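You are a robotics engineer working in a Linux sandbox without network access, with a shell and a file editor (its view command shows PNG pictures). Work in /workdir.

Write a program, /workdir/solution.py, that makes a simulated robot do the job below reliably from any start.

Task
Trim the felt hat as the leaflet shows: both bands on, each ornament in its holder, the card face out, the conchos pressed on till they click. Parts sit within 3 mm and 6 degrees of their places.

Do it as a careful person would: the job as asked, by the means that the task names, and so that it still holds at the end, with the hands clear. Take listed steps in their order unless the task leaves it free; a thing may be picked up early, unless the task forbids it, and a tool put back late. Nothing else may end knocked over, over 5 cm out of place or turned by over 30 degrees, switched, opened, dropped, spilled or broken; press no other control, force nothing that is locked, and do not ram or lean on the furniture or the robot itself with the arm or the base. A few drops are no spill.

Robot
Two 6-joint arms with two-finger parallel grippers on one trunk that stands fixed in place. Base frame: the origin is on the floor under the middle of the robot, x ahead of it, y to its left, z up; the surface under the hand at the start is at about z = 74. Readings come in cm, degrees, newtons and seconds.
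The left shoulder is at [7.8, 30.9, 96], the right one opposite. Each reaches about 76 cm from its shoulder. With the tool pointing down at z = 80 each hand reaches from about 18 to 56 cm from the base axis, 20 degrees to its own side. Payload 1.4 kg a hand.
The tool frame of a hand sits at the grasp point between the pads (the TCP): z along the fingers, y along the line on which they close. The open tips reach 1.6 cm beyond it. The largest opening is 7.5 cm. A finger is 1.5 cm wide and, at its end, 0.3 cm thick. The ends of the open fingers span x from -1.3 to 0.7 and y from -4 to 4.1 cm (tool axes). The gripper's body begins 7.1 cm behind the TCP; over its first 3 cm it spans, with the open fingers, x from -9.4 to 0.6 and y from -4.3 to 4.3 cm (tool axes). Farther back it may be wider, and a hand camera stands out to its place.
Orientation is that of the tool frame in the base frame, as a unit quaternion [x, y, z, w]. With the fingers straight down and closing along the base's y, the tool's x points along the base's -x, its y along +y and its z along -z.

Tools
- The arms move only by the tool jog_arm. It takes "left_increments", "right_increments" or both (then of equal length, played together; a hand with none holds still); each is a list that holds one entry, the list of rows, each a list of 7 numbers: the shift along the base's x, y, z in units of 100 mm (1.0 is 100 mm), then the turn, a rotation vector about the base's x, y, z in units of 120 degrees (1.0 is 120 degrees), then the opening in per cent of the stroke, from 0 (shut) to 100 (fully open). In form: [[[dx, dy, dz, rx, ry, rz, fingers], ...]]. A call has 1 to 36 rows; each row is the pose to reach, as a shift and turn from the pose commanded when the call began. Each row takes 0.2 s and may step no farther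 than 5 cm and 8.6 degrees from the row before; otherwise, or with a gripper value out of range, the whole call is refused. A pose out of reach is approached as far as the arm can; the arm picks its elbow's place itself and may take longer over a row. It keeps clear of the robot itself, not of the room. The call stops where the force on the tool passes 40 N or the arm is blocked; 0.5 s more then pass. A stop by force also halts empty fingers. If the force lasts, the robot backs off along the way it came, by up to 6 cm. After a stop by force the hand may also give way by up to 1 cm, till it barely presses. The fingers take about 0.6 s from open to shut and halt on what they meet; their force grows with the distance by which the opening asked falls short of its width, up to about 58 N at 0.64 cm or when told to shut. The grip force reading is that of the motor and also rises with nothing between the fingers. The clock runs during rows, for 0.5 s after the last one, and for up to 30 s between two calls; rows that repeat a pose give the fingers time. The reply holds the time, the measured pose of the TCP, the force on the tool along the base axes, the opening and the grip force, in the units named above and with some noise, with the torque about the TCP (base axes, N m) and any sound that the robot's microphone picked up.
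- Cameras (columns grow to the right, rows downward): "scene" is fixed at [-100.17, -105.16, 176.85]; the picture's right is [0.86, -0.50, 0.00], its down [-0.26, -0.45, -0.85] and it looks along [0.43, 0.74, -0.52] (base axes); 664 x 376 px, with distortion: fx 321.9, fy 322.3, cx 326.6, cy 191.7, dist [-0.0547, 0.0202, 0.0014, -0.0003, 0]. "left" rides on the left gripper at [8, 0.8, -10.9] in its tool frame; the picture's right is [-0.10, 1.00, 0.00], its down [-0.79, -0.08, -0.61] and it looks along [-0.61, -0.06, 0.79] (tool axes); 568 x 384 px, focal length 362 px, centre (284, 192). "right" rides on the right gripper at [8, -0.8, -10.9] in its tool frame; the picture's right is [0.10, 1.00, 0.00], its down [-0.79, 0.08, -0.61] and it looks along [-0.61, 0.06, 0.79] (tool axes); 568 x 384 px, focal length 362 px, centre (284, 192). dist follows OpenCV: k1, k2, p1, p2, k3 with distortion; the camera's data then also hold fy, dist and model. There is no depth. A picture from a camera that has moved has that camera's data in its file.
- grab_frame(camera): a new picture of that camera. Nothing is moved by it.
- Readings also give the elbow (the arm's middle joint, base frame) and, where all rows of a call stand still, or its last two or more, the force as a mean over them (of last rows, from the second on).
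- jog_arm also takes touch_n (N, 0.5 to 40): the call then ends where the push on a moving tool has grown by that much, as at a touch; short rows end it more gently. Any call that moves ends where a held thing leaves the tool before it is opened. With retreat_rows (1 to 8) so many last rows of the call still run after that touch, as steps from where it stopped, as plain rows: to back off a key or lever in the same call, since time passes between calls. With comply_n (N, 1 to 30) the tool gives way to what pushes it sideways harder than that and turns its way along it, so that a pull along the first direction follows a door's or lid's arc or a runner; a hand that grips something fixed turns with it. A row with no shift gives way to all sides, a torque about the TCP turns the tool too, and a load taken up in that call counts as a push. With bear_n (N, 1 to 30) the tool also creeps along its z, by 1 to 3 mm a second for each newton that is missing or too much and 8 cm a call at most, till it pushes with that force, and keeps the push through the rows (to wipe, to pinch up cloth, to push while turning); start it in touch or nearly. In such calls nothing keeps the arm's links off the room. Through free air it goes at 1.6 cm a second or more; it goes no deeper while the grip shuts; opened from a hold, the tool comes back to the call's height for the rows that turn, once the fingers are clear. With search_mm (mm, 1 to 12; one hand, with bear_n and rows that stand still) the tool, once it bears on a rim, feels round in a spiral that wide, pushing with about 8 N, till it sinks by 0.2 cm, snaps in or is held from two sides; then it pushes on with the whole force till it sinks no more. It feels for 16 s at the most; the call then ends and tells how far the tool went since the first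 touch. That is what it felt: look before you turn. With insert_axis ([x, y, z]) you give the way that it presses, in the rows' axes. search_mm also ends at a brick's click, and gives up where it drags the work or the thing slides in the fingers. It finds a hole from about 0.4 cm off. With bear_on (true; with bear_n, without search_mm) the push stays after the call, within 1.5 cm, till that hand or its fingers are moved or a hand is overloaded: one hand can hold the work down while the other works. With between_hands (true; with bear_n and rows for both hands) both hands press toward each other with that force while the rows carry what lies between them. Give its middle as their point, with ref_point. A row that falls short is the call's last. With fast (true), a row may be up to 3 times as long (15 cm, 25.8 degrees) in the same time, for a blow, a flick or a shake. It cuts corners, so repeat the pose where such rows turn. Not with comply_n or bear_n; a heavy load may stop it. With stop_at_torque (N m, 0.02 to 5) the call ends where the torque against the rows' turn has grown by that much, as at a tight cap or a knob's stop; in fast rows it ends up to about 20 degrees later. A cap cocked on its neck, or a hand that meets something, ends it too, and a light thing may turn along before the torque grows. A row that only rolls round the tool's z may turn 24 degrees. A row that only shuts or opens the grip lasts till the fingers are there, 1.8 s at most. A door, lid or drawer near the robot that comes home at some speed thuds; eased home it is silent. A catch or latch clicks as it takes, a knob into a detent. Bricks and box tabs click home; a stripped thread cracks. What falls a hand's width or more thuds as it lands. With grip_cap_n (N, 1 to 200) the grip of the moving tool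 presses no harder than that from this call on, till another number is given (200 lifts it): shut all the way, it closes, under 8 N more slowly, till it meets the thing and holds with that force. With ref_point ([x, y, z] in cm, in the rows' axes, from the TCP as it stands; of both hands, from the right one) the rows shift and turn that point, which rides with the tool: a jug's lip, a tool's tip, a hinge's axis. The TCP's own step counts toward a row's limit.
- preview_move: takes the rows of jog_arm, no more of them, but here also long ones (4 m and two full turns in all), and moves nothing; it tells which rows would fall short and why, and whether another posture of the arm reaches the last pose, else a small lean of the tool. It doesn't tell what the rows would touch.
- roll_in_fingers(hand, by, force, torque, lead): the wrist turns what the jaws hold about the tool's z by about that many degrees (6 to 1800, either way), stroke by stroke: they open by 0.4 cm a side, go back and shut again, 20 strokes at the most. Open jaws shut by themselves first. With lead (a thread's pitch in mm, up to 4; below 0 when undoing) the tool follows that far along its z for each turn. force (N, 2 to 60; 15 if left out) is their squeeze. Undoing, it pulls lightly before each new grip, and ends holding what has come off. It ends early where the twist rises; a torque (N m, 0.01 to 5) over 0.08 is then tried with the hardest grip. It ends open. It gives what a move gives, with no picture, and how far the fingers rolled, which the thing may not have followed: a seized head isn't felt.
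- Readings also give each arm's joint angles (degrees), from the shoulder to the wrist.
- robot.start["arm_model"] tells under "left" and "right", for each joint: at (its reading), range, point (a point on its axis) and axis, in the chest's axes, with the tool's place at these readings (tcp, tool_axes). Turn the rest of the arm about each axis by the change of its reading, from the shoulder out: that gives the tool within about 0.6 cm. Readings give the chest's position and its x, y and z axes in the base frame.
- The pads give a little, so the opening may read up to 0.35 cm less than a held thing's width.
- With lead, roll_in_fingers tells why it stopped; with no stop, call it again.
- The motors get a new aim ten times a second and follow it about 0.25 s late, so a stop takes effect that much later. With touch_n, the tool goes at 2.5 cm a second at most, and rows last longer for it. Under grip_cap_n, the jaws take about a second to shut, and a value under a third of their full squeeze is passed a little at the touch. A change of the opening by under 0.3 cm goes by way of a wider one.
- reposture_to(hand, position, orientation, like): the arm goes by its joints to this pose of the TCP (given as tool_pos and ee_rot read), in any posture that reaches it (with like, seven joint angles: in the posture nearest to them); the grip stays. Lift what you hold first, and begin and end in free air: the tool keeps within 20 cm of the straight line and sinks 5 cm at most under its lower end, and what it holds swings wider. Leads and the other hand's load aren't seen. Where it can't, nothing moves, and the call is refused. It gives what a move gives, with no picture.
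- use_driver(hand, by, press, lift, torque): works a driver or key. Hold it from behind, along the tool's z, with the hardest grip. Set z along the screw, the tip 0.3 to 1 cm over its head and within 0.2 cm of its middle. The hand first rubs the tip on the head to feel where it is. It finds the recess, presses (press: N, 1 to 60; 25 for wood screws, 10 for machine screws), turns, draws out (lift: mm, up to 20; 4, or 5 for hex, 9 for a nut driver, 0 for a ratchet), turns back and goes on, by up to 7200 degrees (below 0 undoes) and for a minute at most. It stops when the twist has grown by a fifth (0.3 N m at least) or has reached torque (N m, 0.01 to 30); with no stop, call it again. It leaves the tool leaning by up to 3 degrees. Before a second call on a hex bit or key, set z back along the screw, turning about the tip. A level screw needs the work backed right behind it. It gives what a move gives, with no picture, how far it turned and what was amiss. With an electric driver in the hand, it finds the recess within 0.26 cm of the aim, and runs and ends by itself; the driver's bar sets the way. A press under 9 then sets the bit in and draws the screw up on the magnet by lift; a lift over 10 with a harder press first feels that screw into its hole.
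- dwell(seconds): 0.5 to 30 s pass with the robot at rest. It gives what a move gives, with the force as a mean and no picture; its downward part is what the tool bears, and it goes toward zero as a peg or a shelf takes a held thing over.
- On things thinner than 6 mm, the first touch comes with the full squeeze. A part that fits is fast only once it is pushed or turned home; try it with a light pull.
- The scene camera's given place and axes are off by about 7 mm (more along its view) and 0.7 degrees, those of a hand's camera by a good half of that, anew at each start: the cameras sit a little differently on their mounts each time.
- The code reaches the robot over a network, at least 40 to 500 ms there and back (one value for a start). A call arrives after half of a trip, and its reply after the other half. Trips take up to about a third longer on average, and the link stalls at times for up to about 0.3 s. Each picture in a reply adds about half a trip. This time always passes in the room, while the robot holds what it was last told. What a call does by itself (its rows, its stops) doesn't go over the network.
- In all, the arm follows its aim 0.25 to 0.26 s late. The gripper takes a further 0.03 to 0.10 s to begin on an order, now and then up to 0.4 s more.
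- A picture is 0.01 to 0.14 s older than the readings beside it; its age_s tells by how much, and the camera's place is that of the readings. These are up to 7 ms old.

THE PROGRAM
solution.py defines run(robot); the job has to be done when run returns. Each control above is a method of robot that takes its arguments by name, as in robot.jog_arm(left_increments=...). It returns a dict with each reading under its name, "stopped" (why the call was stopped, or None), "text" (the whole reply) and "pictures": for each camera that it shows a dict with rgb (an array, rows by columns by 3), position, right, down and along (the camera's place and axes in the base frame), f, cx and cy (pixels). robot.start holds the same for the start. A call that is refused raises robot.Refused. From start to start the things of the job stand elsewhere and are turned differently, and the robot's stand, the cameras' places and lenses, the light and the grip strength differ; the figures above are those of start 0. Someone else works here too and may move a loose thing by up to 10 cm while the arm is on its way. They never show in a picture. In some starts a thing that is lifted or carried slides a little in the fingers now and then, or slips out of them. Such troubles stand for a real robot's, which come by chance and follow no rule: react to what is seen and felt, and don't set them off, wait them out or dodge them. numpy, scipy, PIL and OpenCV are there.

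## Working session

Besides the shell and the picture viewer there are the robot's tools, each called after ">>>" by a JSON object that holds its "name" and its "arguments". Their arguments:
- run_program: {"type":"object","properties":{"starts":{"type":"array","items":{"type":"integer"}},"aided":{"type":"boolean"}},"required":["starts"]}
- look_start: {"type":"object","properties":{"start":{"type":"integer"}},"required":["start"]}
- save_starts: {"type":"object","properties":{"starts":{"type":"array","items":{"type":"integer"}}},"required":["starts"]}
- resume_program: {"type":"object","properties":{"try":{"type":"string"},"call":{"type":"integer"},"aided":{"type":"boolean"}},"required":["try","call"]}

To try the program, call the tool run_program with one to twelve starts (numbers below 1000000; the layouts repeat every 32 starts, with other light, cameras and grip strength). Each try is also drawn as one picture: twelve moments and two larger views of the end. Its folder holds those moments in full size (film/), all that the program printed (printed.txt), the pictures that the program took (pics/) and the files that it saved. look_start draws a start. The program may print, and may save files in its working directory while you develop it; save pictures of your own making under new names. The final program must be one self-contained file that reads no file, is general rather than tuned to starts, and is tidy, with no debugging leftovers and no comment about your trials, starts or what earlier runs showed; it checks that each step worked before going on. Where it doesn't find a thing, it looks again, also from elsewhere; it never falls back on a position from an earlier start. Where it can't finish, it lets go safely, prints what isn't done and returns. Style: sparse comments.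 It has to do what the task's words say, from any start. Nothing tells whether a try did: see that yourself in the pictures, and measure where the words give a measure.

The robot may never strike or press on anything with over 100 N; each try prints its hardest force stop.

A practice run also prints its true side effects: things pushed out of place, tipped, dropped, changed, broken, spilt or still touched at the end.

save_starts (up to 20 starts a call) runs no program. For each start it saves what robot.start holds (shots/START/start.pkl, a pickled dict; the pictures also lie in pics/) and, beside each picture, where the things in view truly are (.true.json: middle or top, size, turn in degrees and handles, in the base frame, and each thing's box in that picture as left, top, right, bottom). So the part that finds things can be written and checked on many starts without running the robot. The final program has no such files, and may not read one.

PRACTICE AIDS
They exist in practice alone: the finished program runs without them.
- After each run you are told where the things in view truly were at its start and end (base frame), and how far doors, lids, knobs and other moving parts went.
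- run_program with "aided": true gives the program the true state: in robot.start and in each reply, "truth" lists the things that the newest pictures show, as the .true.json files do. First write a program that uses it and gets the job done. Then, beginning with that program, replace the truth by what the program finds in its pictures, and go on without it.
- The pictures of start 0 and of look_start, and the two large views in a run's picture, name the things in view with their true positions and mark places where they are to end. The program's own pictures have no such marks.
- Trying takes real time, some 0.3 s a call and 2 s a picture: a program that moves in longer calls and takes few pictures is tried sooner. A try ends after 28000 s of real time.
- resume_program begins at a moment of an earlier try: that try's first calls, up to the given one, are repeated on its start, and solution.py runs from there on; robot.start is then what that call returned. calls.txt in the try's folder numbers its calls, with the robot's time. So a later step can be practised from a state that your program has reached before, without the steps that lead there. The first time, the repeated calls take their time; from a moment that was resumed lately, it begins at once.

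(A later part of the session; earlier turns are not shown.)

```bash
cd /workdir; cat dev/src/40_motion.py
```

```text
# ---------------------------------------------------------------- motion

STROKE = 7.5
JITTER = np.array([0.13, 0.18, 0.18, 0.14, 0.12, 0.15])
FINGER = np.array([(0.5, 0.15, 1.22, 0.2), (-0.4, 0.15, 1.2, 0.2), (0.5, 0.2, 0.4, 0.25), (-1.1, 0.2, 0.4, 0.25),
                   (0.5, 0.3, -0.8, 0.3), (-0.7, 0.3, -0.8, 0.3), (-1.9, 0.3, -0.8, 0.3),
                   (0.3, 0.55, -2.5, 0.5), (-1.6, 0.5, -2.5, 0.5), (-3.4, 0.45, -2.5, 0.45),
                   (0, 1.1, -4.4, 0.8), (-2.8, 1, -4.4, 0.8), (-5.6, 0.9, -4.3, 0.7),
                   (-0.3, 1.5, -6, 1.1), (-4.4, 1.5, -6, 1.1), (-8.5, 1.5, -6, 1.1)])
PALM = np.array([(x, y, -8.6, 1.5) for x in (-8, -4.4, -0.9) for y in (-2.9, 0, 2.9)]
                + [(-4.4, 0, -12, 3.2), (-4.4, 0, -16.6, 3.5), (3.5, 0, -12.5, 2), (8.6, 0, -11.8, 2.7)])


class Failed(Exception):
    pass


class Dropped(Failed):
    pass


def friction(q):
    return np.array([0.35, 0.82 + 0.85 * np.sin(np.radians(q[1])), 0.76, 0.66, 0.58, 0.6])


class Arm:
    def __init__(self, robot, scene, hand):
        self.robot, self.scene, self.hand = robot, scene, hand
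        self.heard, self.grip = '', 0
        self.read(robot.start)
        self.sent, self.asked = self.reading, self.opening
        self.bias, self.trim, self.adrift = np.zeros(6), 0.8, False
        self.picture = self.develop(robot.start)

    def read(self, reply):
        self.reply = reply
        self.heard += str(reply.get('heard', ''))
        self.reading = frame(Rotation.from_quat(reply[self.hand + '_ee_rot']).as_matrix(), reply[self.hand + '_tool_pos'])
        self.opening = reply[self.hand + '_grip_width']
        self.q = inverse(self.hand, self.reading)
        self.scene.advance(self.hand, self.q)

    def develop(self, reply):
        return Picture(self.hand, reply['pictures'][self.hand], self.q, self.opening)

    def look(self):
        """Take a picture and fit the things in it. Returns (found, expected) edge points by name."""
        reply = self.robot.grab_frame(camera=self.hand)
        self.heard += str(reply.get('heard', ''))
        self.picture = self.develop(reply)
        self.seen = self.scene.watch(self.picture)
        return self.seen

    @property
    def tool(self):
        self.scene.joints[self.hand] = self.q
        return self.scene[self.hand]

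    @property
    def load(self):
        return next((name for name, holder in self.scene.bearer.items() if holder == self.hand), None)

    def joints_for(self, T):
        q = inverse(self.hand, T)
        return None if q is None else q - self.scene.error(self.hand)

    def rows(self, poses):
        fingers = float(np.clip(100 * self.asked / STROKE, 0, 100))
        return {self.hand + '_increments': [[[*np.round(gap(T, self.sent) / (10, 10, 10, 120, 120, 120), 7).tolist(), fingers] for T in poses]]}

    def allows(self, T):
        """Whether the robot agrees that the tool gets there; it is asked only near its body."""
        q = self.joints_for(T)
        if q[2] < 125 and (T[0, 3] > 31 or T[2, 3] > 93):
            return True
        raised = np.array([q[0], 0, 100, 80, 0, q[5]])
        poses = [forward(self.hand, joints) for joints in ((self.q + raised) / 2, raised, q + (0, -1, 2.5, -1.5, 0, 0))]
        return "robot's body" not in self.robot.preview_move(**self.rows(poses))['text']

    def play(self, poses, opening=None, **options):
        """Command these poses, one a row. Returns why the robot stopped early, or None."""
        self.asked = self.asked if opening is None else opening
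        steps = []
        for last, T in zip([self.sent, *poses], poses):
            d = gap(T, last)
            n = int(max(np.linalg.norm(d[:3]) / 4.5, np.linalg.norm(d[3:]) / 8)) + 1
            steps += [moved(last, d * k / n) for k in range(1, n)] + [T]
        for k in range(0, len(steps), 36):
            self.read(self.robot.jog_arm(**self.rows(steps[k:k + 36]), **options))
            self.sent = steps[k:k + 36][-1]
            stop = self.reply['stopped'] or ('short' in self.reply['text'] and 'a row fell short')
            if stop:
                self.anchor()
            if self.load and self.asked == 0 and (self.opening < 0.5 * self.grip - 0.04 or 'left the' in str(stop)):
                name = self.load
                self.scene.hand_over(name, None, np.zeros(6))
                raise Dropped(f'the {name} slipped out of the fingers')
            if stop:
                return stop
        return None

    def anchor(self):
        """After a stop the arm's command is unknown, so it is sent to the pose in which it stands."""
        self.sent, self.trim, self.adrift = self.reading, 0.9, False
        position, orientation, joints = (self.reply[f'{self.hand}_{key}'] for key in ('tool_pos', 'ee_rot', 'joint angles'))
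        try:
            self.read(self.robot.reposture_to(hand=self.hand, position=position, orientation=orientation, like=joints))
        except self.robot.Refused:
            self.adrift = True

    def follow(self, path, opening=None, pace=1.0, free=True, **options):
        """Run along a joint path. Each joint's command leads by its friction and by a bias that is learnt in free air."""
        poses, last = [], self.q
        for q in path:
            speed = max(np.linalg.norm(gap(forward(self.hand, q), forward(self.hand, last))[:3]) / 2.2, np.abs(q - last).max() / 6)
            n = int(speed / pace) + 1
            lead = self.bias + friction(q) * np.clip((q - last) / 0.05, -1, 1)
            poses += [forward(self.hand, last + (q - last) * k / n + lead) for k in range(1, n + 1)]
            last = q
        stop = self.play(poses + poses[-1:] * min(2, len(poses) - 1), opening, **options)
        if free and not stop:
            self.bias = np.clip(self.bias + self.trim * np.clip(last - self.q, -1.2 * self.trim, 1.2 * self.trim), -2, 2)
            self.trim = max(0.25, 0.7 * self.trim)
        return stop

    def straight(self, start, goal):
        d = gap(goal, start)
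        n = int(max(np.linalg.norm(d[:3]), np.linalg.norm(d[3:]) / 4)) + 1
        path = [self.joints_for(moved(start, d * k / n)) for k in range(1, n + 1)]
        return path if min(map(slack, path)) > 0.5 else None

    def slide(self, goal, opening=None, pace=0.6, **options):
        path = self.straight(self.tool, goal)
        if path is None:
            raise Failed('a place is out of reach')
        return self.follow(path, opening, pace, **options)

    def withdraw(self, way, pace=0.4):
        """Move the tool along a vector, as far as the arm reaches."""
        for part in (1, 0.8, 0.6, 0.4, 0.2):
            path = self.straight(self.tool, shift(*part * np.array(way)) @ self.tool)
            if path:
                return self.follow(path, pace=pace)

    def set_fingers(self, opening, **options):
        return self.play([self.sent] * 2, opening, **options)

    def nudge(self, goal, point=(0, 0, 0), free=True):
        """One small step that brings a point of the tool to its goal, by as few joints as will do: each adds jitter."""
        at, q = shift(*point), self.q + self.scene.error(self.hand)
        now, weight = forward(self.hand, q) @ at, np.array([1, 1, 0.6, 0.06, 0.06, 0.06])
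        J = np.array([gap(forward(self.hand, q + 0.01 * e) @ at, now) * weight / 0.01 for e in np.eye(6)]).T
        want, options = gap(goal @ at, now) * weight, []
        for used in itertools.product((0, 1), repeat=6):
            part = J * used
            change = np.linalg.solve(part.T @ part + 3e-4 * np.eye(6), part.T @ want)
            options.append((np.sum((J @ change - want) ** 2) + 0.7 * np.sum((part * JITTER) ** 2), change))
        return self.follow([self.q + min(options, key=lambda option: option[0])[1]], free=free)

    def settle(self, goal, point=(0, 0, 0), tolerance=0.1, tries=4):
        for _ in range(tries):
            left = gap(goal @ shift(*point), self.tool @ shift(*point))
            if np.linalg.norm(left * (1, 1, 0.5, 0.04, 0.04, 0.04)) < tolerance:
                break
            self.nudge(goal, point)

    def clearance(self, joints, opening, cargo=None, skip=(), tips=0):
        """The least distance between the arm, with what it carries, and the room, for each posture."""
        points = []
        for q, width in zip(joints, np.broadcast_to(opening, len(joints))):
            finger = FINGER + (0, width / 2, 0, 0) - np.outer(FINGER[:, 2] > 0, (0, 0, 0, tips))
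            balls = np.vstack([finger, finger * (1, -1, 1, 1), PALM] + ([] if cargo is None else [cargo]))
            _, elbow, wrist, _, tool = links(self.hand, q + self.scene.error(self.hand))
            points.append(np.r_[carry(tool, balls[:, :3]), np.linspace(wrist[:3, 3], elbow[:3, 3], 6)])
        return (self.scene.distance(np.array(points), skip) - np.r_[balls[:, 3], [4] * 6]).min(1)

    def cargo(self):
        if self.load:
            balls = KINDS[self.load].balls
            return np.c_[carry(self.scene.value[self.load], balls[:, :3]), balls[:, 3]]

    def waypoints(self, T, count, rng):
        """Postures above and behind a pose."""
        stops = []
        for k in range(count):
            inward = (BASE[self.hand] - T[:3, 3]) * (1, 1, 0) * rng.uniform(0, 0.4) * (k % 3 == 1)
            q = self.joints_for(shift(*inward + rng.normal(0, 2 * k / count, 3) + (0, 0, rng.uniform(1, 16))) @ T)
            if k % 3 == 2 or slack(q) < 3:
                lift = rng.uniform(3, 35)
                q = self.joints_for(T) + (0, -lift, lift * rng.uniform(0, 1.2), 0, 0, 0) + rng.normal(0, (4, 0, 0, 15, 8, 12))
            if slack(q) > 3 and q[2] < 130:
                stops.append(q)
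        return stops

    def route(self, goal, opening):
        """A short joint path through free air, from a road map whose legs are tested as they are needed."""
        end = self.joints_for(goal)
        if slack(end) < 0.5:
            raise Failed('a place is out of reach')
        cargo, rng = self.cargo(), np.random.default_rng(0)
        room, ends = self.clearance([self.q, end], opening, cargo), np.array([self.tool[:3, 3], goal[:3, 3]])

        def free(path):
            places = np.array([forward(self.hand, q + self.scene.error(self.hand))[:3, 3] for q in path])
            wanted = np.minimum(2.2, (room + 0.25 * np.linalg.norm(places[:, None] - ends, axis=2)).min(1) - 0.3)
            return self.clearance(path, opening, cargo) > wanted

        for count in (0, 18, 60):
            nodes = np.array([self.q, end, *self.waypoints(self.tool, count, rng), *self.waypoints(goal, count, rng)])
            nodes = nodes[np.r_[True, True, free(nodes)[2:]]]
            lengths = np.abs((nodes[:, None] - nodes) * (1, 1, 1, 0.6, 0.6, 0.3)).max(2) + 4
            tested = set()
            while len(tested) < 400 and (before := dijkstra(lengths, False, 1, True)[1])[0] >= 0:
                way = [0]
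                while way[-1] != 1:
                    way.append(before[way[-1]])
                for a, b in sorted(set(map(tuple, np.sort([way[:-1], way[1:]], 0).T)) - tested):
                    tested.add((a, b))
                    if not free(np.linspace(nodes[a], nodes[b], int(lengths[a, b] / 1.5) + 1)[1:-1]).all():
                        lengths[a, b] = lengths[b, a] = 0
                        break
                else:
                    return nodes[way[1:]]
        raise Failed('there is no free way')

    def travel(self, goal, opening=None):
        """Go to a pose through free air. Fingers that are to open wider do so on arrival."""
        if self.adrift:
            self.anchor()
        if opening is not None and opening < self.asked - 0.2:
            self.set_fingers(opening)
        corners = self.route(goal, self.opening)
        self.trim = max(self.trim, 0.5)
        stop = self.follow([q for q in corners for _ in range(2)][:-1], pace=0.7 if self.load else 1.0)
        if stop and np.abs(self.q - corners[-1]).max() > 3:
            raise Failed(f'the {self.hand} arm stopped on its way: {stop}')
        if opening is not None and opening > self.asked + 0.2:
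            self.set_fingers(opening)

    def bearing(self, point):
        return np.degrees(np.arctan2(*(point - BASE[self.hand])[1::-1]))

    def gaze(self, target, distance, yaw, tilt):
        """The tool pose whose camera sees the target above the fingers, along yaw and tilted from the vertical."""
        T = aim((0, 0, 0), yaw, tilt - 26)
        return shift(*(target - distance * aim((0, 0, 0), yaw, tilt)[:3, 2] - (T @ MOUNT[self.hand])[:3, 3])) @ T

    def view(self, target, yaws, tilt=35, distance=22, skip=(), floor=TABLE):
        """Look at a point from a free place, along one of the yaws (the first is best). Returns None if there is none."""
        options = []
        for (k, yaw), lean, more in itertools.product(enumerate(yaws), (0, -10, 10, -20, 20), (0, 4, 9, 16)):
            T = self.gaze(target, distance + more, yaw, tilt + lean)
            if slack(self.joints_for(T)) > 5 and T[2, 3] > floor:
                options.append((k + abs(lean) / 12 + more / 5, T))
        opening = self.opening if self.load else STROKE
        for _, T in sorted(options, key=lambda option: option[0]):
            if (self.clearance([self.joints_for(T)], opening, self.cargo())[0] > 2
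                    and self.scene.clear_line((T @ MOUNT[self.hand])[:3, 3], target, skip) and self.allows(T)):
                try:
                    self.travel(T, None if self.load else STROKE)
                except Failed:
                    continue
                return self.look()
```

```bash
cd /workdir; cat dev/src/50_job.py
```

```text
# ---------------------------------------------------------------- the job

REST = {'left': aim((25, 44, 101)), 'right': aim((25, -44, 101))}
SURVEY = {'left': ((27, 30, 100, 0, -5), (30, 36, 98, -50, 0), (27, 22, 100, 55, 0), (36, 36, 98, -100, 0),
                   (34, 16, 98, -60, 0), (32, 10, 101, -20, 8)),
          'right': ((27, -36, 100, 0, -5), (32, -26, 98, -70, 0), (30, -52, 98, 40, 0), (36, -32, 98, 90, 0),
                    (27, -16, 101, 10, 0), (36, -22, 101, 25, 10))}
SIDES = {'feather board': 'left', 'leather band': 'left', 'pick board': 'right', 'bead band': 'right', 'hat': 'right'}
SWEEP = [('left', *view) for view in ((28, 36, 98, 15, -5), (40, 24, 100, 0, 5), (36, 36, 98, -90, -5), (34, 22, 98, 95, -5),
                                      (40, 38, 100, 0, 12), (38, 10, 100, -10, 5), (42, 26, 98, -105, 0), (44, 28, 98, 80, 0),
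                                      (30, 14, 98, -100, 0))]
SWEEP += [('right', *view) for view in ((30, -16, 98, 100, 0), (40, -18, 100, 30, 0), (28, -40, 98, 0, -5), (34, -26, 98, -80, 0),
                                        (40, -40, 100, 0, 8))]
ORDER = ('card', *CONCHOS, 'star', 'heart', 'daisy', 'flower', 'red', 'teal', 'pheasant')
FRONT = -90
ANY_YAW = np.arange(-180, 180, 10)
LOOSE = (1.0, 1.0, 0.3, 1.5, 1.5, 5)


def tip_grasp(point, yaw, pitch):
    """The tool pose that has the fingertips' lowest part at this point."""
    return aim(point, yaw, pitch) @ shift(-0.05 - 0.55 * np.clip(pitch / 15, -1, 1), 0, -1.42)


def tilt_of(T):
    return np.degrees(np.arccos(min(T[2, 2], 1)))


class Job:
    def __init__(self, robot):
        self.robot, self.scene = robot, Scene()
        self.arms = {hand: Arm(robot, self.scene, hand) for hand in HANDS}
        self.done, self.troubles = [], {}

    def use(self, hand):
        """An arm to work with; the other one goes out of its way."""
        for other, arm in self.arms.items():
            if other != hand and np.linalg.norm(gap(arm.tool, REST[other])[:3]) > 6:
                arm.travel(REST[other])
        return self.arms[hand]

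    def holder(self, name):
        return self.arms.get(self.scene.bearer.get(name))

    def seat(self, name):
        bearer, pose = SEATS[name]
        return self.scene[bearer] @ pose

    def misfit(self, name):
        return gap(inv(self.seat(name)) @ self.scene[name], np.eye(4))

    def rank(self, arm, options, skip=(), tips=0):
        """Of the options (cost, tool poses, opening, result), the cheapest that is within reach and free: (cost, result) or None."""
        ranked = []
        for cost, poses, opening, result in options:
            joints = [arm.joints_for(T) for T in poses]
            spare = min(map(slack, joints))
            if spare > 2:
                room = arm.clearance(joints, opening, None, skip, tips).min()
                if room > -0.3:
                    folds = [q[2] for q in joints]
                    strain = max(0, 12 - spare) / 6 + max(0, max(folds) - 125) / 10 + max(0, 45 - min(folds)) / 20
                    ranked.append((cost + strain + 6 * max(0, 0.6 - room), poses, result))
        for cost, poses, result in sorted(ranked, key=lambda option: option[0])[:12]:
            if all(map(arm.allows, poses)):
                return cost, result

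    def take(self, arm, name, grasp, above, opening, width, way=UP):
        """Come down on a thing, by sight, and shut the fingers on it. Returns how far the grasp is off."""
        scene = self.scene

        def place(height):
            return scene[name] @ shift(*height * way) @ grasp

        def look():
            seen = arm.look()
            trace('take', name, seen)
            return seen[name][0] or seen.get(scene.bearer[name], (0,))[0] or not seen[name][1]

        arm.travel(place(above + 2 * (slack(arm.joints_for(place(above + 2))) > 3)), opening)
        if not look():
            raise Failed(f'the {name} is not where it was')
        arm.slide(place(above))
        arm.settle(place(above), tolerance=0.2, tries=2)
        if not look():
            raise Failed(f'the {name} is not where it was')
        arm.slide(place(0.25))
        arm.settle(place(0), tries=2)
        look()
        arm.settle(place(0), tries=3)
        off = gap(inv(arm.tool) @ place(0), np.eye(4))
        arm.set_fingers(0, grip_cap_n=30)
        arm.set_fingers(0, grip_cap_n=200)
        arm.grip = arm.opening
        trace('grip', name, arm.grip, off)
        if abs(arm.grip - width) > 0.1 + 0.15 * width:
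            arm.set_fingers(opening)
            arm.slide(place(above))
            raise Failed(f'the fingers missed the {name}')
        return off

    def recheck(self, arm):
        """Look at the hat again, allowing for what a touch may have moved."""
        scene = self.scene
        scene.doubt('hat', (0.02, 0.02, 0, 0, 0, 0.05))
        marks = ['hat'] + ['leather band'] * ('leather band' in self.done)
        for mark in marks[1:]:
            scene.doubt(mark, (0.01, 0.01, 0, 0, 0, 0.15))
        seen = arm.look()
        if not any(seen[mark][0] for mark in marks):
            scene.doubt('hat', (0.4, 0.4, 0, 0, 0, 1.5))
            seen.update({mark: scene.track(mark, arm.picture) for mark in marks})
            if not any(seen[mark][0] for mark in marks) and sum(seen[mark][1] for mark in marks) > 12:
                raise Failed('the hat is not where it was')
        trace('look', arm.load, seen)

    def refit(self, arm):
        """Fit the held thing to the last picture: as it was, or slid in the fingers if that fits clearly better."""
        scene, name, trials = self.scene, arm.load, []
        pivot = inv(scene.value[name])[:3, 3]
        for spread, worth in (((0.02, 0.01, 0.02, 0.1, 0.2, 0.1), 1.25), ((0.25, 0.1, 0.25, 2, 5, 2), 1)):
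            trial = scene.copy()
            trial.doubt(name, spread, pivot)
            trials.append((worth * trial.track(name, arm.picture)[0], trial))
        found, trial = max(trials, key=lambda trial: trial[0])
        trace('refit', name, [count for count, _ in trials], gap(trial.value[name], scene.value[name]))
        if found:
            scene.adopt(trial)

    # ------------------------------------------------------------ finding things

    def glance(self, arm, x, y, z, yaw, pitch):
        arm.travel(aim((x, y, z), yaw, pitch), STROKE)
        arm.look()
        self.scene.track('fingers', arm.picture)
        return arm.picture

    def find(self, name, centre, radius, yaws, pictures=(), spread=LYING):
        """Locate a thing in these pictures or, failing that, in new ones from other sides."""
        pictures, turns = list(pictures), [0, 45, -45, 80, -80]
        while len(pictures) < 2 or not self.scene.locate(name, pictures[-5:], centre, radius, yaws, spread):
            if not turns:
                raise Failed(f'the {name} is not to be found')
            arm = self.use('left' if centre[1] > 3 else 'right')
            arm = next((other for other in self.arms.values() if other.load), arm)
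            yaw = arm.bearing(centre) + turns.pop(0)
            if self.use(arm.hand).view(centre, (yaw, yaw - 15, yaw + 15), 32, 36, list(KINDS), 94) is not None:
                pictures.append(arm.picture)
        trace('found', name, self.scene[name][:3, 3], heading(self.scene[name]))

    def find_again(self, name):
        x, y, z = self.scene[name][:3, 3]
        if name in ('leather band', 'bead band'):
            self.find(name, np.array([x, y, TABLE + (0.7 if name == 'leather band' else 1.5)]), 14, ANY_YAW, spread=(1, 1, 0.6, 2, 2, 5))
        else:
            yaws = ANY_YAW if name == 'hat' else heading(self.scene[name]) + np.arange(-48, 49, 6)
            self.find(name, np.array([x, y, TABLE]), 14, yaws)

    def survey(self):
        scene, pictures = self.scene, {}
        for hand, side, board, band, z in (('left', 1, 'feather board', 'leather band', 0.8), ('right', -1, 'pick board', 'bead band', 2)):
            arm = self.use(hand)
            pictures[hand] = [self.glance(arm, *view) for view in SURVEY[hand][:4]]
            self.find(board, np.array([36, 31 * side - 9, TABLE]), 18, FRONT + np.arange(-36, 37, 6), pictures[hand])
            for name, (rack, x) in RACKS.items():
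                if rack == board:
                    scene.put(name, shift(x, 11.78, 0.8), (0.06, 0.06, 0.02, 2.5, 2.5, 4), board)
            self.find(band, carry(scene[board], (0, -4, z)), 16, ANY_YAW, pictures[hand], LOOSE)
            pictures[hand] += [self.glance(arm, *view) for view in SURVEY[hand][4:]]
        between = (scene['feather board'] + scene['pick board'])[:3, 3] / 2
        self.find('hat', between + (5, 0, 0), 16, ANY_YAW, pictures['left'][4:5] + pictures['right'][3:])
        scene.locate('leaflet', [pictures['left'][5], *pictures['right'][4:]], np.array([68, between[1], TABLE]), 12, FRONT + np.arange(-24, 25, 4))
        trace('leaflet', 'leaflet' in scene and (scene['leaflet'][:3, 3], heading(scene['leaflet'])))

    def find_studs(self):
        """The studs tell which way round the hat lies."""
        scene = self.scene
        for _ in range(2):
            studs = carry(scene['hat'], (13.5, 0, 0.5))
            arm = self.use('left' if studs[1] > 3 else 'right')
            yaws = sorted(arm.bearing(studs) + np.arange(-90, 91, 30), key=lambda yaw: abs(wrap(yaw - heading(scene['hat']) - 180)))
            if arm.view(studs, yaws, 15, 24, (), 88) is not None:
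                u = arm.picture.project(carry(inv(scene.eye('hat', arm.hand)), np.c_[STUDS, [0.5] * 3]))
                rgb = arm.picture.look_up(arm.picture.rgb, u[:, None] + oval(4, 4, 0, 8)[0][:, :2])
                brass = (hue(rgb) - hue(arm.picture.look_up(arm.picture.backdrop, u))[:, None])[..., 2].mean(1)
                trace('studs', brass, arm.seen)
                if np.median(brass) < -0.1:
                    return
            scene.put('hat', scene['hat'] @ turn('z', 180), (0.2, 0.2, 0.02, 0.05, 0.05, 2))
        raise Failed('the studs are not to be found')

    # ------------------------------------------------------------ the hat

    def hat_strokes(self, goal):
        """Ways to slide the hat toward a pose, with two fingertips pressed on the flat part of its brim."""
        hat, options = self.scene['hat'], []
        left = gap(goal, hat)
        for part in {min(1, most / max(abs(left[5]), 1)) for most in (95, 60, 45, 30, 15)}:
            for angle, way in itertools.product((-30, -10, 10, 30, 150, 165, 180, 195, 210), (90, -90)):
                point = (13.55 * np.cos(np.radians(angle)), 12.2 * np.sin(np.radians(angle)), 0)
                for pitch in (0, 20):
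                    grasp = tip_grasp(point + (0, 0, curl(point[1])) * UP, angle + way, pitch)
                    poses = [moved(hat, left * part * k / 8) @ grasp for k in range(9)]
                    options.append((pitch / 30 - abs(left[5]) * part / 15, poses[::2] + [shift(z=4) @ poses[0]], 3.2, poses))
        return options

    def turn_hat(self):
        """Turn the hat on the spot till its holder side is toward the robot."""
        scene = self.scene
        self.find_studs()
        spot = scene['hat'][:3, 3]
        for _ in range(10):
            if abs(wrap(heading(scene['hat']) - FRONT)) < 7:
                return
            options = self.hat_strokes(flat(*spot, FRONT))
            plans = [(*plan, hand) for hand, arm in self.arms.items() if (plan := self.rank(arm, options, ['hat'], 0.5))]
            if not plans:
                raise Failed('no hand can turn the hat')
            _, poses, hand = min(plans, key=lambda plan: plan[0])
            arm, grasp = self.use(hand), inv(scene['hat']) @ poses[0]
            arm.travel(shift(z=4) @ poses[0], 3.2)
            arm.look()
            if arm.seen['hat'][1] > 10 and not arm.seen['hat'][0]:
                raise Failed('the hat is not where it was')
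            arm.slide(shift(z=0.6) @ scene['hat'] @ grasp)
            arm.settle(shift(z=0.4) @ scene['hat'] @ grasp, tolerance=0.2)
            arm.follow([arm.joints_for(shift(z=-1) @ T) for T in poses], pace=0.35, free=False)
            trace('stroke', hand, arm.reply[hand + '_wrist_force'], heading(scene['hat']), heading(poses[-1] @ inv(grasp)), tru('hat'))
            expected = arm.tool @ inv(grasp)
            scene.put('hat', flat(*expected[:2, 3], TABLE, heading(expected)), (2, 2, 0.02, 0.05, 0.05, 10))
            arm.withdraw(4 * UP)
            self.find('hat', scene['hat'][:3, 3], 8, heading(scene['hat']) + np.arange(-70, 71, 7))
            self.find_studs()
        raise Failed('the hat does not turn')

    # ------------------------------------------------------------ the bands

    def band_grasps(self, name):
        """Grasps across the band; the leather's wall leans inward, and the fingers lean with it."""
        ring, lean = (oval(9.85, 8.49, 1.5, 30), 6) if name == 'leather band' else (oval(9.97, 8.6, -0.55, 30), 0)
        return [(abs(pitch - 5) / 30, flat(*P, np.degrees(np.arctan2(T[1], T[0]))) @ turn('x', -lean) @ tip_grasp((0, 0, 0), way, pitch))
                for P, T in zip(*ring) for way in (0, 180) for pitch in (-10, 5, 20, 32)]

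    def band_seats(self, name):
        return [self.seat(name) @ turn('z', spin) for spin in ((0,) if name == 'leather band' else (0, 180))]

    def lift_band(self, name):
        scene, plans = self.scene, []
        grasps, top = self.band_grasps(name), 13.3 - SEATS[name][1][2, 3]
        options = [(cost, [scene[name] @ grasp, shift(z=4) @ scene[name] @ grasp, *(seat @ shift(z=z) @ grasp for z in (top - 5, top))],
                    (2.2, 2.2, 0.5, 0.5), grasp)
                   for cost, grasp in grasps for seat in self.band_seats(name)]
        for hand, arm in self.arms.items():
            if plan := self.rank(arm, options, (), 0.3):
                plans.append((*plan, hand))
        if not plans:
            raise Failed(f'no hand can bring the {name} to the hat')
        _, grasp, hand = min(plans, key=lambda plan: plan[0])
        arm, width = self.use(hand), 0.33 if name == 'leather band' else 0.68
        trace('plan', name, hand, grasp[:3, 3], heading(grasp), tilt_of(grasp @ DOWN), [plan[0] for plan in plans])
        off = self.take(arm, name, grasp, 2.6, 2.4, width)
        scene.put(name, screw(off * (1, 0, 1, 0, 1, 0)) @ inv(grasp), (0.15, 0.15, 0.15, 2, 2, 2), hand, grasp[:3, 3])
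        arm.withdraw(4 * UP)
        arm.look()
        self.refit(arm)

    def lower_band(self, arm, name):
        """Lower the band over the crown till the inner finger has no more room; from there it slides home."""
        scene, rest = self.scene, SEATS[name][1][2, 3]
        seats = [seat for seat in self.band_seats(name) if slack(arm.joints_for(seat @ shift(z=13.3 - rest) @ inv(scene.value[name]))) > 0.5]
        if not seats:
            raise Failed('the hat is out of reach')
        spin = min((inv(self.seat(name)) @ seat for seat in seats), key=lambda T: -slack(arm.joints_for(self.seat(name) @ T @ shift(z=6) @ inv(scene.value[name]))))

        def goal(z):
            held = scene.value[name]
            outward = unit(inv(held)[:3, 3] * (1, 1, 0)) * (0.25 if z < 9 else 0)
            return self.seat(name) @ spin @ shift(*outward + (0, 0, z - rest)) @ inv(held), held[:3, 3]

        arm.travel(goal(13.3)[0])
        self.recheck(arm)
        self.refit(arm)
        heights = np.arange(8, rest, -0.2)
        room = arm.clearance([arm.joints_for(goal(z)[0]) for z in heights], arm.grip + 0.3)
        lowest = heights[max(np.argmax(np.r_[room, -1] < 0) - 1, 0)]
        for z in (12.2, 9.5, lowest + 1.2):
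            arm.slide(goal(z)[0], pace=0.4)
            arm.settle(*goal(z), 0.15, 2)
            self.recheck(arm)
            self.refit(arm)
        arm.settle(*goal(lowest), 0.15, 2)
        trace('release', name, lowest, self.misfit(name))
        arm.set_fingers(arm.grip + 0.6)
        scene.put(name, SEATS[name][1] @ spin, (0.12, 0.12, 0.4, 1.5, 1.5, 3), 'hat')
        scene.doubt('hat', (0.3, 0.3, 0, 0, 0, 1))
        arm.slide(arm.tool @ shift(z=-2.5), pace=0.4)
        arm.withdraw((11 - lowest) * UP)

    def check_band(self, arm, name):
        scene, found = self.scene, 0
        for angle in (-35, 35):
            point = carry(scene['hat'] @ turn('z', angle), (0, -9, 2.5))
            seen = arm.view(point, arm.bearing(point) + np.array([0, 20, -20, 40, -40]), 40, 24, [name, 'bead band'])
            found += seen[name][0] if seen else 0
            trace('check', name, seen, self.misfit(name))
        pose, rest = scene.value[name], SEATS[name][1][2, 3]
        if not found or abs(pose[2, 3] - rest) > 0.3 or tilt_of(pose) > 2:
            raise Failed(f'the {name} is not seated')
        scene.put(name, flat(*pose[:2, 3], rest, heading(pose)), (0.08, 0.08, 0.02, 0.1, 0.1, 0.8), 'hat')
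        scene.track(name, arm.picture)

    def fit_band(self, name):
        if not self.holder(name):
            self.lift_band(name)
        arm = self.holder(name)
        self.lower_band(arm, name)
        self.check_band(arm, name)
```

```bash
cd /workdir; cat dev/src/55_ornament.py dev/src/60_concho.py dev/src/80_run.py
```

```text
    # ------------------------------------------------------------ the card, the picks, the feathers and the flower

    def ornament_grasps(self, name):
        """Grasps as (cost, tool pose, width): on the faces, or on the edges of a feather that stands far off."""
        kind = KINDS[name]
        if name == 'flower':
            return [(abs(pitch) / 40, aim((0, 0, 10.5), yaw, pitch), 2) for yaw in range(0, 181, 30) for pitch in range(-20, 41, 10)]
        height, best = kind.length - (1.5 if name in FEATHERS else 0.8), 28 * (name == 'card')
        faces = [(abs(pitch - best) / 40, aim((0, 0, height), yaw, pitch), 2 * kind.depth) for yaw in (0, 180) for pitch in range(-20, 41, 5)]
        edges = [(1.5, aim((0, 0, kind.length - down), 90, pitch), 2.3) for down in (6.3, 4.5) for pitch in (15, 22, 30)]
        return faces + edges * (name in FEATHERS)

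    def way_out(self, name, grasp):
        """The direction and the distance in which the open fingers come clear of an ornament."""
        below_top = KINDS[name].length - grasp[2, 3]
        return (UP, below_top + 1.8) if below_top < 3 else (np.array([0, -1.0, 0]), 3)

    def lift_ornament(self, name):
        scene, kind, board = self.scene, KINDS[name], RACKS[name][0]
        arm, ahead = self.use(SIDES[board]), heading(scene[board]) + 90
        seen = arm.view(carry(scene[name], (0, 0, 0.65 * kind.length)), (ahead, ahead - 25, ahead + 25), 58, 23, [name])
        trace('rack', name, seen)
        if seen and seen[board][1] > 15 and not seen[board][0]:
            raise Failed(f'the {board} is not where it was')
        seat, options = self.seat(name), []
        for cost, grasp, width in self.ornament_grasps(name):
            poses = [T @ shift(z=height) @ grasp for T, top in ((scene[name], 4), (seat, 5.2)) for height in (0, 2.5, top)]
            mouth = carry(seat, (0, 0, 1.6 if name == 'card' else 2.6))
            hidden = not scene.clear_line((poses[4] @ MOUNT[arm.hand])[:3, 3], mouth, [name, 'leather band', 'bead band'])
            hidden |= arm.picture.project(inv(grasp @ MOUNT[arm.hand])[:3, 3])[1] < 15
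            slant = np.degrees(np.arccos(unit((grasp @ MOUNT[arm.hand])[:3, 3])[2]))
            options.append((cost + 3 * hidden + max(0, 19 - slant) / 4 * (name in TUBES), poses, width + 0.7, (grasp, width)))
        plan = self.rank(arm, options, [name])
        if not plan:
            raise Failed(f'the {arm.hand} hand cannot bring the {name} to its holder')
        grasp, width = plan[1]
        trace('plan', name, plan[0], heading(grasp), tilt_of(grasp @ DOWN))
        way, distance = self.way_out(name, grasp)
        off = self.take(arm, name, grasp, distance, width + 2.2, width, way)
        spread = (0.1, 0.1, 0.1, 2, 2, 2.5) if width > 1 else (0.12, 0.04, 0.1, 0.7, 2, 0.6)
        slip = screw(off * ((1, 0, 1, 0, 1, 1) if width > 1 else (1, 0, 1, 0, 1, 0)))
        held = slip @ inv(grasp), spread, arm.hand, grasp[:3, 3]
        scene.put(name, *held)
        arm.withdraw(4.2 * scene[name][:3, 2])
        arm.withdraw(scene[board][:3, :3] @ (-0.25 * RACKS[name][1], -4.5, 0), 0.6)
        arm.look()
        if name == 'card':
            scene.track(name, arm.picture)
        else:
            self.tip = Tip(scene, name, arm.picture, *held)
            self.tip.update(arm.picture)
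            trace('tip', name, self.tip.pixel, self.tip.score(arm.picture).ravel()[self.tip.belief.argmax()])

    def fit_ornament(self, name):
        scene, kind = self.scene, KINDS[name]
        if scene.bearer[name] == RACKS[name][0]:
            self.lift_ornament(name)
        if not self.holder(name):
            raise Failed(f'the {name} is lost')
        arm = self.holder(name)
        (self.pocket if name == 'card' else self.thread)(arm, name)
        way, distance = self.way_out(name, inv(scene.value[name]))
        trace('release', name, self.misfit(name))
        arm.set_fingers(arm.grip + 0.9)
        scene.put(name, SEATS[name][1], (0.15, 0.15, 0.3, 3, 3, 4), 'leather band', 2.5 * UP)
        arm.withdraw((distance + 1.2) * scene[name][:3, :3] @ way)
        ahead = heading(scene['hat']) + 90
        seen = arm.view(carry(scene[name], (0, 0, 0.55 * kind.length)), ahead + np.array([0, 25, -25, 50, -50]), 50, 24, [name])
        trace('check', name, seen, self.misfit(name))
        if seen and seen[name][1] > kind.enough and not (seen[name][0] and abs(self.misfit(name)[2]) < 0.5):
            raise Failed(f'the {name} is not seated')

    def thread(self, arm, name):
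        """Lead a stem along the line of sight into its tube. If it lands on the rim, lift it and try again."""
        scene, mouth = self.scene, 2.55

        def height():
            return self.misfit(name)[2] - mouth

        def astray():
            return np.linalg.norm(self.misfit(name)[:2]) > 0.42

        def goal(z, peck=(0, 0)):
            held = scene.value[name]
            eye = (inv(held) @ MOUNT[arm.hand])[:3, 3]
            lean = eye * (1, 1, 0) / eye[2]
            aside = peck[0] * unit(lean) + peck[1] * np.cross(unit(lean), UP) + lean * min(z, 1) * (z > -0.3)
            return self.seat(name) @ shift(*aside + (0, 0, mouth + z)) @ inv(held), held[:3, 3]

        outward = self.scene['leather band'][:3, :3] @ unit(SEATS[name][1][:3, 3] * (1, 1, 0))
        for move, z, distance in ((arm.travel, 2.6, 1.6), (arm.slide, 1.4, 1.2)):
            move(shift(*distance * outward) @ goal(z)[0])
            self.recheck(arm)
            self.tip.update(arm.picture)
            trace('tip', name, self.tip.pixel, self.tip.score(arm.picture).ravel()[self.tip.belief.argmax()])
        arm.slide(goal(1.0)[0])
        for peck in ((0, 0), (0, 0), (0.15, 0), (-0.15, 0), (0, 0.12), (0, -0.12), (0.3, 0), (-0.3, 0)):
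            arm.settle(*goal(0.5, peck), 0.12, 3)
            self.recheck(arm)
            arm.settle(*goal(0.3, peck), 0.07, 3)
            arm.nudge(*goal(-0.2, peck), free=False)
            for push in (0.5, 0.6):
                if -0.45 < height() < 0.5 and not astray():
                    arm.nudge(*goal(min(height(), 0) - push, np.multiply(peck, 0.5)), free=False)
            trace('peck', name, peck, self.misfit(name))
            if height() < -0.4:
                self.recheck(arm)
                trace('in', name, self.misfit(name))
                if not astray():
                    break
            arm.withdraw(max(0.6 - height(), 0.5) * UP)
        else:
            raise Failed(f'the {name} does not go into its holder')
        for _ in range(6):
            if height() > 0.4 - mouth:
                arm.nudge(*goal(max(height() - 0.7, 0.1 - mouth)), free=False)
        if height() > 0.8 - mouth:
            raise Failed(f'the {name} sticks in its holder')

    def pocket(self, arm, name):
        """Dip one corner of the card into the pocket, slide it to the end wall, and right the card as it sinks."""
        scene, mouth = self.scene, 1.54
        side = np.sign((inv(scene.value[name]) @ MOUNT[arm.hand])[0, 3])

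        def heights():
            return carry(inv(self.seat(name)) @ scene[name], [(-1.9 * side, 0, 0), (1.9 * side, 0, 0)])[:, 2] - mouth

        def goal(x, y, z, tilt=9):
            corner = scene.value[name] @ shift(-1.9 * side)
            return self.seat(name) @ shift(side * (x - 1.99), y, mouth + z) @ turn('y', -side * tilt) @ inv(corner), corner[:3, 3]

        arm.travel(goal(1.2, -0.5, 2.4)[0])
        self.recheck(arm)
        if name in self.troubles:
            self.refit(arm)
        arm.settle(*goal(0.8, -0.5, 1.1), 0.15, 3)
        self.recheck(arm)
        for back, along in ((0.1, 0), (0.2, 0.15), (0, 0), (0.32, 0.3), (0.1, 0.3), (-0.12, 0.15), (0.2, 0.45)):
            arm.settle(*goal(0.7, -0.35, 0.4), 0.12, 3)
            self.recheck(arm)
            arm.settle(*goal(0.6, back, 0.3), 0.07, 3)
            for z in (-0.3, -0.5):
                if heights()[0] > -0.22:
                    arm.nudge(*goal(0.55, back, z), free=False)
            trace('dip', name, heights(), self.misfit(name))
            if heights()[0] < -0.15:
                arm.nudge(*goal(-0.1 - along, 0, -0.35), free=False)
                trace('slid', name, heights(), self.misfit(name))
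                for z, tilt in ((-0.9, 7), (-1.1, 3), (-1.35, 0)):
                    if heights()[1] > -0.45:
                        arm.nudge(*goal(-along / 2, 0, z, tilt), free=False)
                        trace('sink', name, heights(), self.misfit(name))
                if heights()[1] < -0.4:
                    break
            arm.nudge(*goal(0.3, 0, 0.4), free=False)
        else:
            raise Failed('the card does not go into its pocket')
        self.recheck(arm)
        for _ in range(3):
            if heights().max() > 0.35 - mouth:
                arm.nudge(*goal(0.09, 0, 0.05 - mouth, 0), free=False)
        if heights().max() > 0.7 - mouth:
            raise Failed('the card sticks in its pocket')
        for _ in range(3):
            # The seated card is a handle by which to turn the band square on the hat.
            askew = heading(scene.value['leather band'])
            if abs(askew) > 1.2:
                T, point = goal(0.09, 0, 0.2 - mouth, 0)
                arm.nudge(scene['hat'] @ turn('z', -askew - 0.5 * np.sign(askew)) @ inv(scene['hat']) @ T, point, False)
                scene.doubt('leather band', (0.03, 0.03, 0, 0, 0, 0.5 * abs(askew)))
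                scene.doubt('bead band', (0.03, 0.03, 0, 0, 0, 0.5 * abs(askew)))
                self.recheck(arm)
                trace('square', askew, heading(scene.value['leather band']), tru('leather band'), tru('hat'))

    # ------------------------------------------------------------ the conchos

    def concho_rests(self, eye, ray):
        """The poses in which a concho could rest with its stone on this ray: flat, or leaning on a board's rim."""
        def stone(z):
            return eye + ray * (TABLE + z - eye[2]) / ray[2]

        boards = [self.scene[board] for board in ('feather board', 'pick board')]
        rests = [shift(*stone(1.0)[:2], TABLE)]
        for board in boards:
            local = carry(inv(board), stone(1.35))[:2]
            outside = np.abs(local) - (12.5, 15)
            if outside.max() < 0.6:
                rests = [shift(*stone(1.86)[:2], TABLE + 0.86)]
            if -0.3 < outside.max() < 2.2:
                away = heading(board) + np.degrees(np.arctan2(*(np.sign(local) * (outside == outside.max()))[::-1]))
                rests.append(flat(*stone(1.4), away) @ turn('y', 25) @ shift(z=-1))
        return rests

    def spot_conchos(self, picture):
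        """Add the conchos that a picture shows and that are not known yet."""
        scene = self.scene
        scene.advance(picture.hand, picture.q)
        camera = scene.camera(picture.hand)
        for u, radius in picture.turquoise_spots():
            ray = carry(camera, np.r_[(u - picture.centre) / picture.focal, 1]) - camera[:3, 3]
            depth = (TABLE + 1.3 - camera[2, 3]) / min(ray[2], -0.1)
            point, free = camera[:3, 3] + depth * ray, [name for name in CONCHOS if name not in scene]
            known = [name for name in CONCHOS if name in scene and np.linalg.norm(scene[name][:2, 3] - point[:2]) < 2.2]
            if not free or known or not 0.32 < radius * depth / picture.focal < 0.75 or not scene.clear_line(camera[:3, 3], point + UP, margin=0.3):
                continue
            trials = []
            for pose in self.concho_rests(camera[:3, 3], ray):
                trial = scene.copy()
                trial.put(free[0], pose, (0.25, 0.25, 0.1, 1, 4, 0.01) if tilt_of(pose) > 5 else (0.25, 0.25, 0.03, 0.2, 0.2, 0.01))
                trials.append((trial.track(free[0], picture)[0], trial))
            found, trial = max(trials, key=lambda trial: trial[0])
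            trace('spot', point, radius * depth / picture.focal, [trial[0] for trial in trials])
            if found >= KINDS[free[0]].enough:
                scene.adopt(trial)

    def find_conchos(self, views):
        for hand, *view in views:
            if all(name in self.scene for name in CONCHOS):
                break
            self.spot_conchos(self.glance(self.use(hand), *view))

    def inspect_concho(self, name):
        """Look at a concho from close by and from two sides, and settle how it rests."""
        scene, pictures = self.scene, []
        point = carry(scene[name], UP)
        arm = self.use('left' if point[1] > 0 else 'right')
        for side in (35, -35):
            if arm.view(point, arm.bearing(point) + side * np.array([1, 0.5, 1.7, 0, 2.3]), 32, 19, [name]) is not None:
                pictures.append(arm.picture)
        scene.forget(name)
        trials = []
        for picture in pictures:
            scene.advance(arm.hand, picture.q)
            camera = scene.camera(arm.hand)
            for u, _ in picture.turquoise_spots():
                ray = carry(camera, np.r_[(u - picture.centre) / picture.focal, 1]) - camera[:3, 3]
                for pose in self.concho_rests(camera[:3, 3], ray):
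                    if np.linalg.norm(pose[:2, 3] - point[:2]) < 2.5:
                        trial = scene.copy()
                        trial.put(name, pose, (0.25, 0.25, 0.12, 1.5, 5, 0.01) if tilt_of(pose) > 5 else (0.25, 0.25, 0.03, 0.2, 0.2, 0.01))
                        trials.append((sum(trial.track(name, other)[0] for other in [picture] + [p for p in pictures if p is not picture]), trial))
        found, trial = max(trials, key=lambda trial: trial[0], default=(0, None))
        trace('inspect', name, [(count, round(tilt_of(trial[name]))) for count, trial in trials], trial and trial[name][:3, 3], tc(point))
        if found < KINDS[name].enough * max(len(pictures), 1):
            raise Failed('a concho is not where it was')
        scene.adopt(trial)

    def rim_grasp(self, arm, name, place, pitch, opening):
        """The best grasp with this pitch round a concho at a place: (cost, grasp) or None."""
        grasps = [tip_grasp((0, 0, 0.2), yaw, pitch) for yaw in range(0, 360, 15)]
        options = [(abs(pitch) / 25, [place @ shift(z=z) @ grasp for z in (0, 4.2)], opening, grasp) for grasp in grasps]
        return self.rank(arm, options, [name], 0.55)

    def plan_carry(self, arm, name, start, end):
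        """The cheapest way (cost, grasp at the start, grasp at the end) to carry a concho between two places, or None."""
        plans = []
        for pitch in (0, 10, -10, 20, -20, 30, -30, 38):
            if plans and abs(pitch) / 12.5 > min(plan[0] for plan in plans):
                break
            taking = self.rim_grasp(arm, name, start, pitch, 3.9)
            leaving = taking and self.rim_grasp(arm, name, end, pitch, 3.3)
            if leaving:
                plans.append((taking[0] + leaving[0], taking[1], leaving[1]))
        return min(plans, key=lambda plan: plan[0], default=None)

    def relay_places(self, name):
        """Flat free places, those that suit both arms first."""
        P = np.array([(x, y, z) for x in range(26, 56, 2) for y in range(-20, 28, 2) for z in (TABLE, TABLE + 0.86)])
        rings = np.r_[oval(1.8, 1.8, -0.1, 8)[0], oval(3, 3, 1.6, 12)[0], oval(2.6, 2.6, 0.6, 12)[0]]
        d = self.scene.distance(P[:, None] + rings, [name])
        P = P[(d[:, :8] < 0).all(1) & (d[:, 8:] > 0.5).all(1)]
        far = np.max([np.linalg.norm((P - BASE[hand])[:, :2], axis=1) for hand in HANDS], 0)
        cost = np.maximum(far, 44) - 1.5 * np.minimum(self.scene.distance(P + 8 * UP, [name], 7), 7)
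        return [shift(*p) for p in P[np.argsort(cost)][:60:3]]

    def lift_concho(self, arm, name, grasp):
        off = self.take(arm, name, grasp, 2.2, 4.2, 2.3)
        self.scene.put(name, screw(off * (1, 0, 1, 0, 1, 0)) @ inv(grasp), (0.1, 0.1, 0.1, 1.5, 1.5, 0.01), arm.hand)
        arm.withdraw(3 * UP)
        arm.look()
        self.refit(arm)

    def held_plan(self, arm, name, place):
        """The best turn in which a held concho can be brought to a place: (cost, yaw) or None."""
        options = [(0, [place @ flat(0, 0, z, yaw) @ inv(self.scene.value[name]) for z in (0, 3.2)], 3.3, yaw) for yaw in range(0, 360, 10)]
        return self.rank(arm, options, [name], 0.55)

    def fetch_concho(self, name):
        """Take up a concho that the right hand can't carry straight to its stud."""
        scene = self.scene
        for hand in sorted(HANDS, key=lambda hand: np.linalg.norm(scene[name][:3, 3] - BASE[hand])):
            if self.plan_carry(self.arms[hand], name, scene[name], scene[name]):
                plans = [plan for place in self.relay_places(name)[:12:3] if (plan := self.plan_carry(self.arms[hand], name, scene[name], place))]
                if plans:
                    trace('fetch', name, hand, [plan[0] for plan in plans])
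                    return self.lift_concho(self.use(hand), name, min(plans, key=lambda plan: plan[0])[1])
        raise Failed('a concho is out of reach')

    def relay(self, arm, name, stud):
        """Set the held concho down where the right hand can take it to its stud."""
        scene, plans = self.scene, []
        for place in self.relay_places(name):
            first = self.held_plan(arm, name, place)
            second = first and self.plan_carry(self.arms['right'], name, place, stud)
            if second:
                plans.append((first[0] + second[0], place, first[1]))
            if len(plans) > 3 or (plans and plans[-1][0] < 1):
                break
        if not plans:
            raise Failed('there is no place to set a concho down')
        cost, place, yaw = min(plans, key=lambda plan: plan[0])
        trace('relay', name, cost, arm.hand, place[:3, 3])
        arm.travel(place @ flat(0, 0, 2.5, yaw) @ inv(scene.value[name]))
        arm.look()
        self.refit(arm)
        arm.slide(place @ flat(0, 0, -0.1, yaw) @ inv(scene.value[name]), pace=0.3, free=False)
        arm.set_fingers(3.4)
        scene.put(name, shift(*scene[name][:2, 3], place[2, 3]), (0.3, 0.3, 0.03, 0.2, 0.2, 0.01))
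        arm.withdraw(4 * UP)
        if not arm.look()[name][0]:
            self.inspect_concho(name)

    def press_concho(self, arm, name, stud):
        scene = self.scene
        plan = self.held_plan(arm, name, scene['hat'] @ stud)
        if not plan:
            raise Failed('the stud is out of reach')

        def goal(z, aside=(0, 0)):
            return scene['hat'] @ stud @ flat(*aside, z, plan[1]) @ inv(scene.value[name]), scene.value[name][:3, 3]

        def astray(aside):
            x, y, z = (inv(scene['hat'] @ stud) @ scene[name])[:3, 3]
            return z > 0.3 and np.hypot(x - aside[0], y - aside[1]) > 0.16

        arm.travel(goal(3.2)[0])
        self.recheck(arm)
        self.refit(arm)
        arm.settle(*goal(1.8), 0.15, 3)
        self.recheck(arm)
        self.refit(arm)
        arm.heard = ''
        for aside in [(0, 0)] * 4 + [(0.15, 0), (-0.15, 0), (0, 0.15), (0, -0.15)]:
            arm.settle(*goal(1, aside), 0.1, 3)
            self.recheck(arm)
            self.refit(arm)
            arm.settle(*goal(0.8, aside), 0.06, 4)
            for z in np.arange(0.15, -3, -0.5):
                arm.nudge(*goal(z, aside), free=False)
                trace('press', z, carry(inv(scene['hat'] @ stud), scene[name][:3, 3]), arm.reply[arm.hand + '_wrist_force'], arm.heard, tc(scene[name][:3, 3], 'hat'))
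                if arm.heard or astray(aside) or arm.reply[arm.hand + '_wrist_force'][2] > 20:
                    break
            if 'snap' in arm.heard or 'click' in arm.heard:
                break
            arm.nudge(*goal(1, aside), free=False)
        else:
            raise Failed('a concho does not click on')
        arm.nudge(*goal(0), free=False)
        arm.set_fingers(3.3)
        scene.put(name, stud @ turn('z', plan[1]), (0.05, 0.05, 0.05, 0.5, 0.5, 0.01), 'hat')
        arm.withdraw(4 * UP)
        arm.look()
        trace('check', name, arm.seen, tc(scene[name][:3, 3], 'hat'))

    def fit_concho(self, name):
        scene, right = self.scene, self.arms['right']
        stud = shift(*STUDS[CONCHOS.index(name)], 0.6)
        if not self.holder(name):
            if name not in scene:
                self.find_conchos(SWEEP)
            if name not in scene:
                raise Failed('a concho is not to be found')
            self.inspect_concho(name)
            plan = tilt_of(scene[name]) < 5 and self.plan_carry(right, name, scene[name], scene['hat'] @ stud)
            if plan and plan[0] < 5:
                self.lift_concho(self.use('right'), name, plan[1])
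            else:
                self.fetch_concho(name)
        if not (right.load and self.held_plan(right, name, scene['hat'] @ stud)):
            self.relay(self.holder(name), name, scene['hat'] @ stud)
            plan = self.plan_carry(self.use('right'), name, scene[name], scene['hat'] @ stud)
            if not plan:
                raise Failed('a concho is out of reach')
            self.lift_concho(right, name, plan[1])
        self.press_concho(right, name, stud)

    # ------------------------------------------------------------ the steps in their order

    def back_off(self):
        """Raise both hands out of whatever they are in."""
        for arm in self.arms.values():
            if arm.asked == 0 and not arm.load:
                arm.set_fingers(2)
            if arm.tool[2, 3] < 92:
                arm.withdraw(5 * UP)

    def recover(self, name, failure):
        scene, words = self.scene, str(failure)
        self.back_off()
        for other in ('hat', 'feather board', 'pick board', 'leather band', 'bead band'):
            if f'the {other} is not where' in words or f'missed the {other}' in words or f'the {other} slipped' in words:
                self.find_again(other)
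        if name in CONCHOS and isinstance(failure, Dropped):
            scene.put(name, shift(*scene[name][:2, 3], TABLE))

    def attempt(self, name, step, *arguments):
        for _ in range(4):
            try:
                step(*arguments)
                self.done.append(name)
                trace('DONE', name)
                return True
            except Failed as failure:
                self.troubles[name] = str(failure)
                trace('FAILED', name, failure)
                if 'is lost' in str(failure):
                    break
                try:
                    self.recover(name, failure)
                except Failed as worse:
                    self.troubles[name] = str(worse)
                    trace('FAILED', name, worse)
        return False

    def trim(self):
        if (self.attempt('survey', self.survey) and self.attempt('hat', self.turn_hat)
                and all(self.attempt(name, self.fit_band, name) for name in ('leather band', 'bead band'))):
            for name in ORDER:
                self.attempt(name, self.fit_concho if name in CONCHOS else self.fit_ornament, name)
                if self.holder(name):
                    break
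            for name in CONCHOS:
                if name not in self.done and not any(arm.load for arm in self.arms.values()):
                    self.attempt(name, self.fit_concho, name)
        for hand, arm in self.arms.items():
            arm.travel(REST[hand])
        for name in ('leather band', 'bead band', *ORDER):
            if name not in self.done:
                print(f'Not done: {name}. {self.troubles.get(name, "")}')


def run(robot):
    try:
        Job(robot).trim()
    except (Failed, robot.Refused) as failure:
        print(f'The job is not done: {failure}')
```

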